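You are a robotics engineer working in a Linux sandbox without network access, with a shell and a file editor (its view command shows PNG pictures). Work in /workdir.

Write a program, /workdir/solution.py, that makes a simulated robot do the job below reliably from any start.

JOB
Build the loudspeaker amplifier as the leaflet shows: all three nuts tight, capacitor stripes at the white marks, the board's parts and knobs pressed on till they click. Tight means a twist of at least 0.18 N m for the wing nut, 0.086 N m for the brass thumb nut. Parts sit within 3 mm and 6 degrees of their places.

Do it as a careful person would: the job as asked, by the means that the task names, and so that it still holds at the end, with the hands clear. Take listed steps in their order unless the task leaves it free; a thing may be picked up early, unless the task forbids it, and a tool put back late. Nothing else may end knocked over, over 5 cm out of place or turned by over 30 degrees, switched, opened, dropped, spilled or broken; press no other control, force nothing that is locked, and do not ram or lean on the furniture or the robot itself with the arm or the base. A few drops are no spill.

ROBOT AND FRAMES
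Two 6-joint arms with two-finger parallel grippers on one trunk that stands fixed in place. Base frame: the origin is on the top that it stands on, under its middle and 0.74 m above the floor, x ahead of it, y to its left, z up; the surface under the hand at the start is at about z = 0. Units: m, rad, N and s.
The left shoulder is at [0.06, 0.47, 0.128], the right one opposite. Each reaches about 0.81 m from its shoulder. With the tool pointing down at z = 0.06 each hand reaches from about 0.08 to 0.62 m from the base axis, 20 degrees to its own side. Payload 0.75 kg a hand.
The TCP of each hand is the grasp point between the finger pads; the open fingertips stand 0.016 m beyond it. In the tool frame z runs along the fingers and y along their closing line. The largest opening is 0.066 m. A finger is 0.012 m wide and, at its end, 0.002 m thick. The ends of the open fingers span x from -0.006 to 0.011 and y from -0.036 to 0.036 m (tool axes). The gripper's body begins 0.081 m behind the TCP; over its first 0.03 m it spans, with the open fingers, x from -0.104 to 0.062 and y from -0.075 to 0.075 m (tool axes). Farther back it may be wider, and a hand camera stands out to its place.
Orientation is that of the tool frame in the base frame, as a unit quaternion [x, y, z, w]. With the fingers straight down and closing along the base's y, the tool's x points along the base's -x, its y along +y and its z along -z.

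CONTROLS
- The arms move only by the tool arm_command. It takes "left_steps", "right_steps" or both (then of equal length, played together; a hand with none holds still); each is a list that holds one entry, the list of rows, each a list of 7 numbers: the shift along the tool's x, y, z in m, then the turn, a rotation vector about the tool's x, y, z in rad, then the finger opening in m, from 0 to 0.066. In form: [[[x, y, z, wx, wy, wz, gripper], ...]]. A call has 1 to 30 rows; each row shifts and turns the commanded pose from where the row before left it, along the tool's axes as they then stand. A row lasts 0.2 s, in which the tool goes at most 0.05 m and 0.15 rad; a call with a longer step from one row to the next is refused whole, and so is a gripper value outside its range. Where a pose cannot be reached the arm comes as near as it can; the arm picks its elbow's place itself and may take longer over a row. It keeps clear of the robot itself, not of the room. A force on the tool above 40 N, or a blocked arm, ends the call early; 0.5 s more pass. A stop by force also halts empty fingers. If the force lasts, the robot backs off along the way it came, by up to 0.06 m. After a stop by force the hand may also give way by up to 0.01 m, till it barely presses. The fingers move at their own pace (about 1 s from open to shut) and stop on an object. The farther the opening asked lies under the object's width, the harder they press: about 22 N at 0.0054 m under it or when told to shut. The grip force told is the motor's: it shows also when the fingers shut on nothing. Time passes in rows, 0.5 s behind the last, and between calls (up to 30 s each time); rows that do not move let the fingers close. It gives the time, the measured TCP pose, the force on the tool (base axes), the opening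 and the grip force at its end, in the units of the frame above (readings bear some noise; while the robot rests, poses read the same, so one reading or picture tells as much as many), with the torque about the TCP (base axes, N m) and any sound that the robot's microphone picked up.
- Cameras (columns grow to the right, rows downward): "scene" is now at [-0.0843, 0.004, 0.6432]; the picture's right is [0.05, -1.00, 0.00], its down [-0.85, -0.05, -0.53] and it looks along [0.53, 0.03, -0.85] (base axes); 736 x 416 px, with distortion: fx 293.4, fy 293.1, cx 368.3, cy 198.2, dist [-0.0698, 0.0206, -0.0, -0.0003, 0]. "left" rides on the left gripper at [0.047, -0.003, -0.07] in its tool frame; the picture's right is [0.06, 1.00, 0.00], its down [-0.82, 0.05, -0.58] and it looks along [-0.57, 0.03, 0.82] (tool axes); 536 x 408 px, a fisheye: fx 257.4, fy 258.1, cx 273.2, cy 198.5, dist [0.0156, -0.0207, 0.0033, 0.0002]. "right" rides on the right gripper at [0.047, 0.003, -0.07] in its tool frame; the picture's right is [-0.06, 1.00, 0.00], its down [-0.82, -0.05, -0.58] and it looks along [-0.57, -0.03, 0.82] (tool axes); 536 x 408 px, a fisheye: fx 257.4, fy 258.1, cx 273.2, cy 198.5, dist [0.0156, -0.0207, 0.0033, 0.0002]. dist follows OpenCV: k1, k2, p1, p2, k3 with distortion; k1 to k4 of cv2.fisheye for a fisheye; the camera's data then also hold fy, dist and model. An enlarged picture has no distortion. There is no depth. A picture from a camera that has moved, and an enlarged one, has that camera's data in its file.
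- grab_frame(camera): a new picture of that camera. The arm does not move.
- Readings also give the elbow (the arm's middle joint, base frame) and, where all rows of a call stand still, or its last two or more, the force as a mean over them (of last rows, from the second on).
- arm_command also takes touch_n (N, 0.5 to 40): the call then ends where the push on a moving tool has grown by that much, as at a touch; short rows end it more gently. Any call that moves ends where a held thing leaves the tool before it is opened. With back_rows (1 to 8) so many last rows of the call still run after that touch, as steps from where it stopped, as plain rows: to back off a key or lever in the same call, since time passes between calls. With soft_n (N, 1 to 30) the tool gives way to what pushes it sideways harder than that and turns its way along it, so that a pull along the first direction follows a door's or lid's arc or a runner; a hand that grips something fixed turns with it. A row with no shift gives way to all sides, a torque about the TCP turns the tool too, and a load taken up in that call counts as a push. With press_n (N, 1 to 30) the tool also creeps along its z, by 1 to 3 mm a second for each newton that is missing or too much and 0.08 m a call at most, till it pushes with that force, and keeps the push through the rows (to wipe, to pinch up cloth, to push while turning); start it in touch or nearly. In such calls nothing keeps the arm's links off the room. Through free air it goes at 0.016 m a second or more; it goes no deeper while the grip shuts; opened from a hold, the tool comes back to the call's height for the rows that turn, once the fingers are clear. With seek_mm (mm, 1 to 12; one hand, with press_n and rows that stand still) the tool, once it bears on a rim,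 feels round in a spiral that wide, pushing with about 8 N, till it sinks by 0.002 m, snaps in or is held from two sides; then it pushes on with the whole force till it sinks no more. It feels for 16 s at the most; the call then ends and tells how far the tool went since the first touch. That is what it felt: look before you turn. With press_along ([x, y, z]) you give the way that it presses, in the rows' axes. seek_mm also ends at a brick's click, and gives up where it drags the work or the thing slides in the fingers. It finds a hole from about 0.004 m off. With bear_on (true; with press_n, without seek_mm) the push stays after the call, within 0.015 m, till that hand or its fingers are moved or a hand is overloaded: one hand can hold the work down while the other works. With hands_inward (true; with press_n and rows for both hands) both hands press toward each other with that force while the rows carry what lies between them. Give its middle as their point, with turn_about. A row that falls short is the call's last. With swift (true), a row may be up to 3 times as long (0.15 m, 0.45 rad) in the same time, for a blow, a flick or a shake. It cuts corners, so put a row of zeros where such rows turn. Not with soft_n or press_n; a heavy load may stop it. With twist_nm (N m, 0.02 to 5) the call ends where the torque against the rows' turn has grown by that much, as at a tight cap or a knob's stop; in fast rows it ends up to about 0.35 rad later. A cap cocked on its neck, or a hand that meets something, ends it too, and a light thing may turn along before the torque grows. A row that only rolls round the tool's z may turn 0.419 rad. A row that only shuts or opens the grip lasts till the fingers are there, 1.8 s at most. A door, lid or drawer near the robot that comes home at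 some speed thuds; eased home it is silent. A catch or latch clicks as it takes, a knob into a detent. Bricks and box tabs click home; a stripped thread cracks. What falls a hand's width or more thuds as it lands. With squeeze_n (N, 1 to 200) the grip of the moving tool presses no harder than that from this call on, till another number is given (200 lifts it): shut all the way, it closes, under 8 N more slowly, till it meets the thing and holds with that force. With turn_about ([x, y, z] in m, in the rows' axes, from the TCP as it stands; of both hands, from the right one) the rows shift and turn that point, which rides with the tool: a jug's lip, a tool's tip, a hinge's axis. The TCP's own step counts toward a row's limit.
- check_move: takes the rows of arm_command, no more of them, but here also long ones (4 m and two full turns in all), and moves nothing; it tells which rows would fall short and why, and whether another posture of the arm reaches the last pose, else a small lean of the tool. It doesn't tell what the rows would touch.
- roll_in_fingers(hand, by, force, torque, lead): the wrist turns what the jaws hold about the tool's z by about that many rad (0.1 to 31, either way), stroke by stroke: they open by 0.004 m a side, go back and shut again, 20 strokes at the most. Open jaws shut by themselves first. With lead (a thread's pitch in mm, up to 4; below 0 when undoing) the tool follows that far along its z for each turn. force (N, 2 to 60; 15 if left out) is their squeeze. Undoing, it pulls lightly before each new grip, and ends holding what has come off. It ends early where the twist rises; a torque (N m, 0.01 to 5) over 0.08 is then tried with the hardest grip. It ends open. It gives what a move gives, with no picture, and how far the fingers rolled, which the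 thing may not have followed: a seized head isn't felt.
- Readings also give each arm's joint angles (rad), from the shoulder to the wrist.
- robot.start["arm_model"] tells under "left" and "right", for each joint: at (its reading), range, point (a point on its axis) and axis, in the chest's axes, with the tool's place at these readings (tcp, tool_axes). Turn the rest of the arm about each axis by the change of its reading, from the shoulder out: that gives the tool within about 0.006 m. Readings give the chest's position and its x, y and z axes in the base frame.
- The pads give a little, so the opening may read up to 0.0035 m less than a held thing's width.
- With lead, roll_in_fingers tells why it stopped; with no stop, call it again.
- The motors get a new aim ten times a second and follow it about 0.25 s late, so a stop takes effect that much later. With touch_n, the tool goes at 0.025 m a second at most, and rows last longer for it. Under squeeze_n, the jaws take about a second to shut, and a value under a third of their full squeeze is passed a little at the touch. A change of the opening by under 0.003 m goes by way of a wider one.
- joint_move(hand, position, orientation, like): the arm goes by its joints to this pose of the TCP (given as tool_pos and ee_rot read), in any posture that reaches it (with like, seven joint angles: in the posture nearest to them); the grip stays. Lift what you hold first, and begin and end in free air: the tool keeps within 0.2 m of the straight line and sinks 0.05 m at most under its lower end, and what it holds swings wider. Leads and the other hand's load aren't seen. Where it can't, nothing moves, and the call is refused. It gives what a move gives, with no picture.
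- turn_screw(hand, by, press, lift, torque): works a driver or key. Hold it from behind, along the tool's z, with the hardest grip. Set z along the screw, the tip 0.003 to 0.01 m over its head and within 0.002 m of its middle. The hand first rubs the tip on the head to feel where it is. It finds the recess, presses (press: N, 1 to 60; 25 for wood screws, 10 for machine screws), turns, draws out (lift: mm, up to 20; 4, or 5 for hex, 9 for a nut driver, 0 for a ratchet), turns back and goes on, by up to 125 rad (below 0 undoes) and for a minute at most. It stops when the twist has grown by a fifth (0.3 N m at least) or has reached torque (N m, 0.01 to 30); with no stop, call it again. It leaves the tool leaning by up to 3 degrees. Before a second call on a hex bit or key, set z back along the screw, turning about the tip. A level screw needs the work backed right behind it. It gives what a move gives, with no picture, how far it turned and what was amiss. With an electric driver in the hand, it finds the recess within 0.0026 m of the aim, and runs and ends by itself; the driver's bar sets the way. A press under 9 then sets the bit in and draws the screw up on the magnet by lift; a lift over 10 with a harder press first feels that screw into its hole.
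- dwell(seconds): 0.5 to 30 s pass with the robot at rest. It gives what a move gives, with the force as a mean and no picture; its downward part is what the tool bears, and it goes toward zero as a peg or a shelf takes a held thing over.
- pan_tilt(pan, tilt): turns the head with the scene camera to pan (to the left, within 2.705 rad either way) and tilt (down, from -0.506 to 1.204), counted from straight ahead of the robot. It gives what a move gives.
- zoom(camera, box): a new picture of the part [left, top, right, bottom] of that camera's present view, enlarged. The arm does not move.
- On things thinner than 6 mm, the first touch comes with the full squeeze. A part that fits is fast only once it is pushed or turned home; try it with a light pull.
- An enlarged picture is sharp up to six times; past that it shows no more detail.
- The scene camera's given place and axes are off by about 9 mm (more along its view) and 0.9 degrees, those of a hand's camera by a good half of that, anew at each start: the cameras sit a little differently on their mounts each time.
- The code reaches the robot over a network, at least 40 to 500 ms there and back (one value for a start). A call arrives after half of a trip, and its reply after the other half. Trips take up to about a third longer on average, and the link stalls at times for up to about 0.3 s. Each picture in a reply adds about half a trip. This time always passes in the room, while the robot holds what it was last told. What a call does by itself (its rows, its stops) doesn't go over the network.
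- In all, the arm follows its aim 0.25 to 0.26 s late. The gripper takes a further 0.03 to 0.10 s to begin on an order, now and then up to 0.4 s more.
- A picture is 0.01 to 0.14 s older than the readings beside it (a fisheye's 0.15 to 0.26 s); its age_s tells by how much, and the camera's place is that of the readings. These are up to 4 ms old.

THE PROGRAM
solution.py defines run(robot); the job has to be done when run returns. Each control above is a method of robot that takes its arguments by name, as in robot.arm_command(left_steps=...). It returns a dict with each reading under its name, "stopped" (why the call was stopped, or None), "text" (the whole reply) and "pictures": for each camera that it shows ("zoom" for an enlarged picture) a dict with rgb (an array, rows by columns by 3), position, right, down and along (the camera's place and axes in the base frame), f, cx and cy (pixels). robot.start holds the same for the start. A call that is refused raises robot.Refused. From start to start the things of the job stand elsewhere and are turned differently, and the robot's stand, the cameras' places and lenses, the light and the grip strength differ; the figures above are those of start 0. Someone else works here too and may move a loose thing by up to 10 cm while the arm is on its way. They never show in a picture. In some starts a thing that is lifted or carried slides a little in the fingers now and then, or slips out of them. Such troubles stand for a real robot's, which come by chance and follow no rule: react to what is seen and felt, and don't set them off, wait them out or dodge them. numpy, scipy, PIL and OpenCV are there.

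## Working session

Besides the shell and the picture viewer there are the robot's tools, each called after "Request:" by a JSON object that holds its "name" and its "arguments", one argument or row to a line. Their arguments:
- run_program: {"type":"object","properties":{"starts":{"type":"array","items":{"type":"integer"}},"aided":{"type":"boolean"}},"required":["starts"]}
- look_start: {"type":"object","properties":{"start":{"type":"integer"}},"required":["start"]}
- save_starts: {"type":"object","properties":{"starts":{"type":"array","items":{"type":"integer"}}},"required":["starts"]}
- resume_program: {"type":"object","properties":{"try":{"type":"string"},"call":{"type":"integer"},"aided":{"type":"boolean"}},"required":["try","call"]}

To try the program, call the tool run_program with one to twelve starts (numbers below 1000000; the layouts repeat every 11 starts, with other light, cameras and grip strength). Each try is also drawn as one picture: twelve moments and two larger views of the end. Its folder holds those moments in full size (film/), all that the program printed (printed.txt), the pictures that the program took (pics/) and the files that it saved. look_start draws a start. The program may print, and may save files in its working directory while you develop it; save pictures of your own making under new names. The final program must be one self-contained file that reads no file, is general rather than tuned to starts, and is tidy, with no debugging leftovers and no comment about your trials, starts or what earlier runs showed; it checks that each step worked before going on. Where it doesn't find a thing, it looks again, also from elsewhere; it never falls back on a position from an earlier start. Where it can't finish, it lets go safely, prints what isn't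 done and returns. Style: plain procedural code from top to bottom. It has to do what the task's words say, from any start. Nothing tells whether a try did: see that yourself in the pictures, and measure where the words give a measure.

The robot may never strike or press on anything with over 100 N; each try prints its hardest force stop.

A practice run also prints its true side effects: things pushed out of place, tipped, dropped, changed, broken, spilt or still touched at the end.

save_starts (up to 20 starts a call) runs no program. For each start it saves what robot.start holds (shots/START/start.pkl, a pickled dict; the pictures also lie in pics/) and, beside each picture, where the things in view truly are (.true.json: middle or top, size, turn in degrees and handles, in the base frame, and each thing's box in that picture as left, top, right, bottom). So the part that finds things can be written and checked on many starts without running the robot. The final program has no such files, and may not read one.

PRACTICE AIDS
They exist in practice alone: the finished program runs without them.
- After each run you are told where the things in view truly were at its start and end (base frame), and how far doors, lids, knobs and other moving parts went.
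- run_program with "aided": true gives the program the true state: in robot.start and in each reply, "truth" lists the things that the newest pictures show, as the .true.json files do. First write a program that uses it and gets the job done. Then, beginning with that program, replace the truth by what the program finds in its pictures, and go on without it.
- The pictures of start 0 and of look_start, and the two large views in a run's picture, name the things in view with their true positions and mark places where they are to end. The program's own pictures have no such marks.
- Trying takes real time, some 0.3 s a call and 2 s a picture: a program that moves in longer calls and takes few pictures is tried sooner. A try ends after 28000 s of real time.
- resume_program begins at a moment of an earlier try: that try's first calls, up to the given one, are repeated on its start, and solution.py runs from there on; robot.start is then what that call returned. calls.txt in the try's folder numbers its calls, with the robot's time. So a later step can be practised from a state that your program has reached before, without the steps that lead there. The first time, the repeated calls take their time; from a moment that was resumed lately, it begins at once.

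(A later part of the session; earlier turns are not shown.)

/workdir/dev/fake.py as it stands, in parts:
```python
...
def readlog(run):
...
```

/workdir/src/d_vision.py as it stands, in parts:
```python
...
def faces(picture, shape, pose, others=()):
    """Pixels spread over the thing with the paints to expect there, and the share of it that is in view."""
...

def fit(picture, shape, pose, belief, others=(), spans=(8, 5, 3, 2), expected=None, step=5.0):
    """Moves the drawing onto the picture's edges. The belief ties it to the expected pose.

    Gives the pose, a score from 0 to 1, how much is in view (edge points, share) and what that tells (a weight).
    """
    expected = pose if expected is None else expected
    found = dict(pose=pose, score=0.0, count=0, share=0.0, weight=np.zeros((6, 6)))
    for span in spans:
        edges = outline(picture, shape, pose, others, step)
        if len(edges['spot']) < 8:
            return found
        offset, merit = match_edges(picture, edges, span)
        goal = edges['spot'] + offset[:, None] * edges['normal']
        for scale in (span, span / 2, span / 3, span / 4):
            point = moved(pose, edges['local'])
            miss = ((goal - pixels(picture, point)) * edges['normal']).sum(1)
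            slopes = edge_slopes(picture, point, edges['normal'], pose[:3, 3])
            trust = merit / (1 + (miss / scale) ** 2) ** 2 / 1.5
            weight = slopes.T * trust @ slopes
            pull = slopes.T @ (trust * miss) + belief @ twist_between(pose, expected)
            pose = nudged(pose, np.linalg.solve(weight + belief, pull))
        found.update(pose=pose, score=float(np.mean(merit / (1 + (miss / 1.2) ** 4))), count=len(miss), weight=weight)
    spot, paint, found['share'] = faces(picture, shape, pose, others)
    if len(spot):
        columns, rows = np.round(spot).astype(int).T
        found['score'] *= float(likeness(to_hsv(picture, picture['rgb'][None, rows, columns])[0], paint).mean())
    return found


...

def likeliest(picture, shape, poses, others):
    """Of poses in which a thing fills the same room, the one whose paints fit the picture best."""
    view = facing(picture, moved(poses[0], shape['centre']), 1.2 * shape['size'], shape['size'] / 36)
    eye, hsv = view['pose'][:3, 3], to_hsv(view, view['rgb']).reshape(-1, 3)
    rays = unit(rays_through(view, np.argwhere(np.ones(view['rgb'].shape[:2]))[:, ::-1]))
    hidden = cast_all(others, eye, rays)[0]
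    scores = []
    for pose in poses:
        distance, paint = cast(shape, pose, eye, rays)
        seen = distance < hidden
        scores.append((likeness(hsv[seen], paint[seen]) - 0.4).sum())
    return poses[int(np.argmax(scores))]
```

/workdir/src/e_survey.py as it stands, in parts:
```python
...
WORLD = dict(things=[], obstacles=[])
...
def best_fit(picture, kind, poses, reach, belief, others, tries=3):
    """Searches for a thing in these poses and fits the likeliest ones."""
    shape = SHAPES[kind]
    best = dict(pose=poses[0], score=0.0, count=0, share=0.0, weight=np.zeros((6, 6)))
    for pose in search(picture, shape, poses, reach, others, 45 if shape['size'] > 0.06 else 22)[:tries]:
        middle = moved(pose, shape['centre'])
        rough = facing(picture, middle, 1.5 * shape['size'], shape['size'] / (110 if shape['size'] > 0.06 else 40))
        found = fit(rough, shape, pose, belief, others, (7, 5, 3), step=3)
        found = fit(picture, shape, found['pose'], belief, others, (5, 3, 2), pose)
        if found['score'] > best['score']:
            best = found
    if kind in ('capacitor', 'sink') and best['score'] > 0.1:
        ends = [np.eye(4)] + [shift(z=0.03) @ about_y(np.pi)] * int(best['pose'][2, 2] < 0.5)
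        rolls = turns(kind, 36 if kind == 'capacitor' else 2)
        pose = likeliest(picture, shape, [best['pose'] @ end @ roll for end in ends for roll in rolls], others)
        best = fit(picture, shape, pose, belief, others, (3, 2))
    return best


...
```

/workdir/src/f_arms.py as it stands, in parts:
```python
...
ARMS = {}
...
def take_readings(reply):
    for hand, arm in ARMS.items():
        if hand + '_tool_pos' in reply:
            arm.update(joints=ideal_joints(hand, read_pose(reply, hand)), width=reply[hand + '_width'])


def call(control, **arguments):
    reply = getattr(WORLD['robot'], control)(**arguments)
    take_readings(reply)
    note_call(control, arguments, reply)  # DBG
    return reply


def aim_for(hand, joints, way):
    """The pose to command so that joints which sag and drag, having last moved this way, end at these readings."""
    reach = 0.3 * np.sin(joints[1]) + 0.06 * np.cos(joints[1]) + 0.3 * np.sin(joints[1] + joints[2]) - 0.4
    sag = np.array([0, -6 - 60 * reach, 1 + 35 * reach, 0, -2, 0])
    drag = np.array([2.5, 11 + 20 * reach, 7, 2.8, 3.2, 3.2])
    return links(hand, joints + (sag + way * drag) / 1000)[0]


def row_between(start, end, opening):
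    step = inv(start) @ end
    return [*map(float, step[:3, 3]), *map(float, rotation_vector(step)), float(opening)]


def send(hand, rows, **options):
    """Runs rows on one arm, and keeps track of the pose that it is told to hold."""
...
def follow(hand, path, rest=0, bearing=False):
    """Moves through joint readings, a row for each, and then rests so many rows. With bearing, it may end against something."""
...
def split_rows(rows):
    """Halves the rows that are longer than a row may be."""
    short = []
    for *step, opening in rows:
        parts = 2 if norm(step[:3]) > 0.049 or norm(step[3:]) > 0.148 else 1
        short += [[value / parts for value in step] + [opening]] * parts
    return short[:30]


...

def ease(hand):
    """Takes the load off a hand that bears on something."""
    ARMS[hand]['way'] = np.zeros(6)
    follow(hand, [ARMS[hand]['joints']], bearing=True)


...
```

View /workdir/pics/a.png

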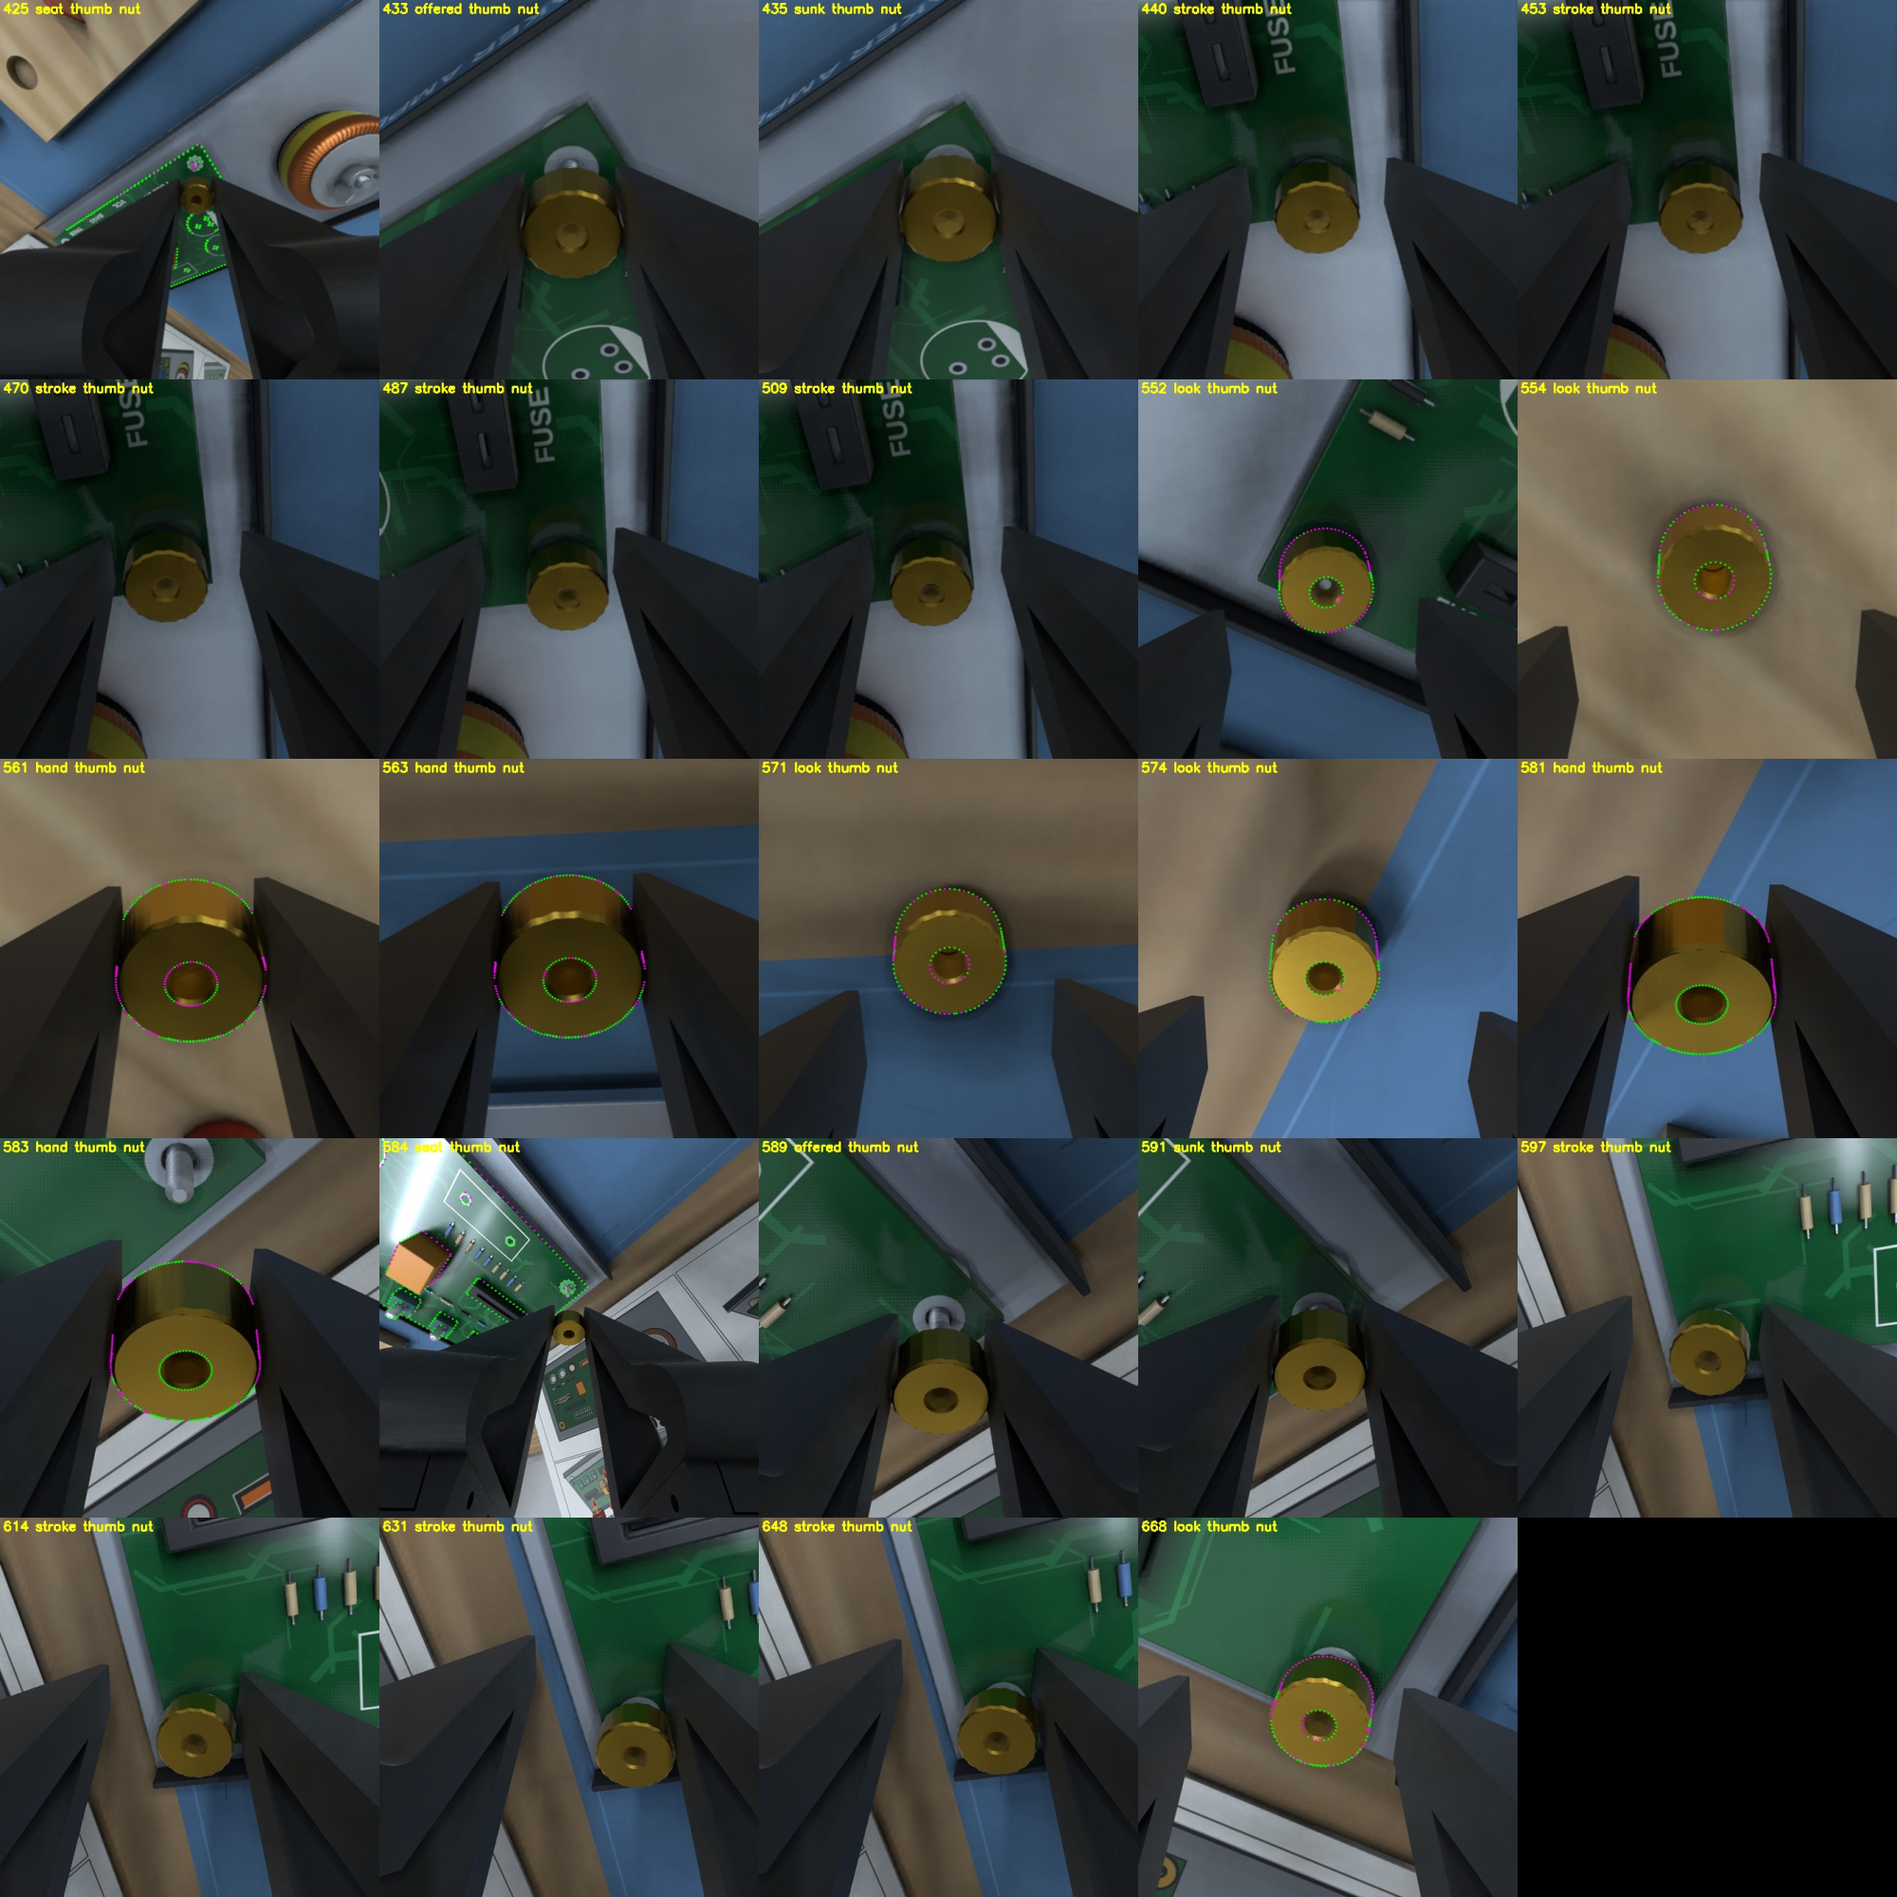

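```bash
cd /workdir
python3 - <<'E'
import re
p='src/d_vision.py';s=open(p).read()
s=s.replace("""    Gives the pose, a score from 0 to 1, how much is in view (edge points, share) and what that tells (a weight).
    \"\"\"
    expected = pose if expected is None else expected
    found = dict(pose=pose, score=0.0, count=0, share=0.0, weight=np.zeros((6, 6)))""","""    Gives the pose, scores from 0 to 1 (in all, and for the edges alone), how much is in view (edge points, share)
    and what that tells (a weight).
    \"\"\"
    expected = pose if expected is None else expected
    found = unseen(pose)""")
s=s.replace("""    spot, paint, found['share'] = faces(picture, shape, pose, others)
""","""    spot, paint, found['share'] = faces(picture, shape, pose, others)
    found['edges'] = found['score']
""")
s=s.replace("""def fit(picture, shape""","""def unseen(pose):
    return dict(pose=pose, score=0.0, edges=0.0, count=0, share=0.0, weight=np.zeros((6, 6)))


def fit(picture, shape""")
s=s.replace("\n\n\n\ndef likeliest","\n\n\ndef likeliest")
open(p,'w').write(s)
p='src/e_survey.py';s=open(p).read()
s=s.replace("best = dict(pose=poses[0], score=0.0, count=0, share=0.0, weight=np.zeros((6, 6)))","best = unseen(poses[0])")
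open(p,'w').write(s)
p='src/f_arms.py';s=open(p).read()
s=s.replace('''def ease(hand):
    """Takes the load off a hand that bears on something."""
    ARMS[hand]['way'] = np.zeros(6)
    follow(hand, [ARMS[hand]['joints']], bearing=True)
''','''def steer(hand, path, **options):
    """Commands joint readings, a row for each, with no allowance for drag; at the present ones, that takes the load off."""
    arm = ARMS[hand]
    aims = [arm['aim']] + [aim_for(hand, joints, 0) for joints in path]
    arm.update(way=np.zeros(6), loaded=True)
    return send(hand, split_rows([row_between(start, end, arm['opening']) for start, end in zip(aims, aims[1:])]), **options)
''')
s=s.replace("""        parts = 2 if norm(step[:3]) > 0.049 or norm(step[3:]) > 0.148 else 1
""","""        parts = int(max(norm(step[:3]) / 0.049, norm(step[3:]) / 0.149)) + 1
""").replace('"""Halves the rows that are longer than a row may be."""','"""Divides the rows that are longer than a row may be."""')
s=s.replace("""    reply = getattr(WORLD['robot'], control)(**arguments)
    take_readings(reply)
""","""    try:
        reply = getattr(WORLD['robot'], control)(**arguments)
    except WORLD['robot'].Refused as refusal:
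        raise RuntimeError(str(refusal))
    take_readings(reply)
    WORLD['clicked'] = WORLD.get('clicked') or 'click' in reply['text']
""")
open(p,'w').write(s)
E
python3 - <<'E'
exec(open('/workdir/dev/fake.py').read())
L=[e for e in readlog('019') if e['what']=='call']
for e in L:
    if e['n'] in (598,606,615,632,640,649): print(e['n'],e['reply']['left_width'],e['reply']['left_gripper_force'])
keys=set()
for r in ('013','016','017','019'):
  for e in readlog(r):
    if e['what']=='call':
        keys|=set(e['reply'])
print(keys)
print(L[5]['reply']['text'])
E
sed -n 1,60p dev/fake.py; cat dev/t2.py dev/par.sh
```

```text
598 0.0152 33.1
606 0.0154 33.3
615 0.0001 25.3
632 0.0 23.1
640 0.0002 23.0
649 0.0118 33.0
{'right_tool_pos', 'stopped', '4.97 times; it has an f, cx and cy of its own', '2.31 times; it has an f, cx and cy of its own', '4.04 times; it has an f, cx and cy of its own', 'left_ee_rot', '1.93 times; it has an f, cx and cy of its own', '3.06 times; it has an f, cx and cy of its own', '2.41 times; it has an f, cx and cy of its own', '2.40 times; it has an f, cx and cy of its own', 'stopped in row 30 (right hand)', '2.35 times; it has an f, cx and cy of its own', '4.64 times; it has an f, cx and cy of its own', '5.72 times; it has an f, cx and cy of its own', 'left_gripper_force', '1.81 times; it has an f, cx and cy of its own', 'left_wrist_torque', '3.60 times; it has an f, cx and cy of its own', 'left_elbow', '5.38 times; it has an f, cx and cy of its own', '4.21 times; it has an f, cx and cy of its own', 'right_wrist_torque', 'the right tool went since the first touch', '3.62 times; it has an f, cx and cy of its own', '2.42 times; it has an f, cx and cy of its own', '2.64 times; it has an f, cx and cy of its own', '3.42 times; it has an f, cx and cy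 of its own', '3.56 times; it has an f, cx and cy of its own', 'chest position', '4.38 times; it has an f, cx and cy of its own', 'right_ft_force', '5.06 times; it has an f, cx and cy of its own', 'left_tool_pos', 'chest axes', '5.04 times; it has an f, cx and cy of its own', '4.42 times; it has an f, cx and cy of its own', '3.86 times; it has an f, cx and cy of its own', '5.40 times; it has an f, cx and cy of its own', '3.61 times; it has an f, cx and cy of its own', "right joints allow a turn about the tool's z of", '2.82 times; it has an f, cx and cy of its own', '1.68 times; it has an f, cx and cy of its own', '4.01 times; it has an f, cx and cy of its own', '0.90 times; it has an f, cx and cy of its own', 'right_elbow', '1.75 times; it has an f, cx and cy of its own', '3.16 times; it has an f, cx and cy of its own', 'stopped in row 29 (right hand)', 'right_width', '2.62 times; it has an f, cx and cy of its own', '3.10 times; it has an f, cx and cy of its own', '2.36 times; it has an f, cx and cy of its own', '2.37 times; it has an f, cx and cy of its own', '4.63 times; it has an f, cx and cy of its own', '4.72 times; it has an f, cx and cy of its own', '2.22 times; it has an f, cx and cy of its own', '4.25 times; it has an f, cx and cy of its own', '1.71 times; it has an f, cx and cy of its own', '1.78 times; it has an f, cx and cy of its own', '4.51 times; it has an f, cx and cy of its own', '1.90 times; it has an f, cx and cy of its own', 'left_ft_force', '2.19 times; it has an f, cx and cy of its own', 'left_joint angles', '3.63 times; it has an f, cx and cy of its own', '3.59 times; it has an f, cx and cy of its own', '2.34 times; it has an f, cx and cy of its own', '1.73 times; it has an f, cx and cy of its own', '2.06 times; it has an f, cx and cy of its own',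 'left_width', '1.49 times; it has an f, cx and cy of its own', '2.66 times; it has an f, cx and cy of its own', '1.87 times; it has an f, cx and cy of its own', '3.49 times; it has an f, cx and cy of its own', 'text', '2.38 times; it has an f, cx and cy of its own', "left joints allow a turn about the tool's z of", '2.85 times; it has an f, cx and cy of its own', '5.65 times; it has an f, cx and cy of its own', '5.30 times; it has an f, cx and cy of its own', '5.10 times; it has an f, cx and cy of its own', 'right_ee_rot', '4.65 times; it has an f, cx and cy of its own', '5.03 times; it has an f, cx and cy of its own', '2.57 times; it has an f, cx and cy of its own', '1.06 times; it has an f, cx and cy of its own', 'head pan, tilt', 'stopped in row 8 (left hand)', '1.64 times; it has an f, cx and cy of its own', 'left_mean force', '3.11 times; it has an f, cx and cy of its own', 'right_joint angles', '5.77 times; it has an f, cx and cy of its own', '5.44 times; it has an f, cx and cy of its own', '2.58 times; it has an f, cx and cy of its own', '5.02 times; it has an f, cx and cy of its own', '3.14 times; it has an f, cx and cy of its own', '2.52 times; it has an f, cx and cy of its own', '2.32 times; it has an f, cx and cy of its own', 'right_gripper_force', 'stopped in row 16 (right hand)', '2.54 times; it has an f, cx and cy of its own', '1.77 times; it has an f, cx and cy of its own', '3.13 times; it has an f, cx and cy of its own', 'right_mean force', '2.81 times; it has an f, cx and cy of its own', '3.73 times; it has an f, cx and cy of its own', '5.08 times; it has an f, cx and cy of its own', 'truth', '4.88 times; it has an f, cx and cy of its own', '5.31 times; it has an f, cx and cy of its own', 'the left tool went since the first touch', '4.02 times; it has an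 f, cx and cy of its own', '5.11 times; it has an f, cx and cy of its own', '3.71 times; it has an f, cx and cy of its own', '5.74 times; it has an f, cx and cy of its own', 'time', '4.29 times; it has an f, cx and cy of its own', '5.05 times; it has an f, cx and cy of its own', '3.01 times; it has an f, cx and cy of its own', 'stopped in row 3 (right hand)', '2.33 times; it has an f, cx and cy of its own'}
time: 655.1
left_tool_pos: [0.2786, 0.4375, 0.3096]
left_ee_rot: [-0.035, 0.999, 0.001, 0.011]
left_ft_force: [0.8, -0.6, 1.0]
left_wrist_torque: [0.04, 0.06, 0.0]
left_width: 0.0187
left_gripper_force: 0.0
left_joint angles: [0.154, -0.431, 0.0, 1.719, -0.007, 1.834, 0.222]
left_elbow: [-0.0112, 0.4819, 0.4256]
right_tool_pos: [0.5341, -0.1954, 0.0202]
right_ee_rot: [0.151, 0.984, 0.027, -0.095]
right_ft_force: [-4.5, -2.9, 2.3]
right_wrist_torque: [-0.13, 0.09, 0.03]
right_width: 0.0208
right_gripper_force: 0.0
right_joint angles: [0.469, 0.922, 0.0, 0.801, 0.154, 1.543, 0.759]
right_elbow: [0.3042, -0.3496, 0.2619]
right joints allow a turn about the tool's z of: [2.269, -3.665]
chest position: [0.0001, 0.0001, 0.1281]
chest axes: [[1.0, 0.0, 0.0], [0.0, 1.0, 0.0], [0.0, 0.0, 1.0]]
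head pan, tilt: [0.002, 1.0]
exec(open('dev/lab.py').read())
def note_call(*a): pass
def note_picture(*a): pass
def note_fit(*a): pass
def checkpoint(*a): pass
def ideal_arms():
    for hand in SHOULDERS:
        m=frame(np.array([[0.06*(1 if hand=='left' else -1),1,0],[-0.82,0.05*(1 if hand=='left' else -1),-0.58],[-0.57,0.03*(1 if hand=='left' else -1),0.82]]).T,(0.047,0,-0.07));u,_,v=np.linalg.svd(m[:3,:3]);m[:3,:3]=u@v
        ARMS[hand]={'mount':m,'told mount':m,'base':np.eye(4),'offsets':np.zeros(6),'tool':np.eye(4),'way':np.zeros(6),'opening':WIDEST,'width':WIDEST,'held':None,'views':[]}
        ARMS[hand]['joints']=joints_for(hand,rest_pose(hand))
def layouts(S=range(22,33)):
    W=pickle.load(open('dev/worlds.pkl','rb'));T=pickle.load(open('dev/things.pkl','rb'))
    for s in S:
        WORLD.clear();WORLD.update(W[s][0]);WORLD['things']=T[s];ideal_arms();yield s
def readlog(run):
    d=sorted(glob.glob('/workdir/runs/%s*'%run))[-1];L=[]
    with open(d+'/log.pkl','rb') as f:
        while True:
            try: L.append(pickle.load(f))
            except EOFError: break
    files=sorted(f for f in glob.glob(d+'/pics/*.png') if not f.split('/')[-1].startswith('000'))
    files=sorted(files,key=lambda f:int(f.split('/')[-1].split('_')[0]));files=files[-max([e['pic'] for e in L]+[1]):]
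    for e in L:
        if e['what']=='picture': e['file']=files[e['pic']-1]
    return L
def usepic(e,run=None):
    w,a=e['state'];WORLD.update(w);ARMS.clear();ARMS.update(a)
    return dict(e['picture'],rgb=cv2.imread(e['file'])[:,:,::-1].copy())
exec(open('dev/fake.py').read())
def tilt(T): return int(round(np.degrees(np.arcsin(T[2,0]))))
for s in layouts([int(a) for a in sys.argv[1:]] or range(22,33)):
    o=[];t0=time.time();hops=0
    for kind in STEPS:
        while free_seats(kind):
            todo=[t for t in WORLD['things'] if t['kind']==kind and not t['done']]
            moves=[plan(t) for t in todo];i=int(np.argmin([m['cost'] for m in moves]));t=todo[i];m=moves[i];txt='%s(%.1f)'%(kind[:6],m['cost'])
            for k in range(5):
                if np.isinf(m['cost']): txt+=' FAIL %s'%(NOTES[-1][2:],);m=dict(seat=free_seats(kind)[0]);t['pose']=carrier_pose(kind)@m['seat'];break
                hops+=1;txt+=' %s%d>%d'%(m['hand'][0].upper(),tilt(m['start']@m['hold']),tilt(m['goal']@m['hold']));t['pose']=m['goal']
                if m['seat'] is not None: break
                txt+='@%d,%d%s'%(*(m['goal'][:2,3]*100),'' if m['goal'][2,2]>0.5 else 'ly');m=plan(t)
            t['done']=True;t['seat']=m['seat'] if m.get('seat') is not None else free_seats(kind)[0];o+=[txt] if moves[i]['cost']>0.6 else []
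    print(s,'%.0fs %d hops |'%(time.time()-t0,hops),' | '.join(o),flush=True)
#!/bin/sh
export OMP_NUM_THREADS=1 OPENBLAS_NUM_THREADS=1
python3 $1 22 23 24 25 26 > /tmp/a.txt 2>&1 & python3 $1 27 28 29 30 31 32 > /tmp/b.txt 2>&1; wait; cat /tmp/a.txt /tmp/b.txt | sed 's/array//g; s/np.int64//g; s/np.float[0-9]*//g'
```

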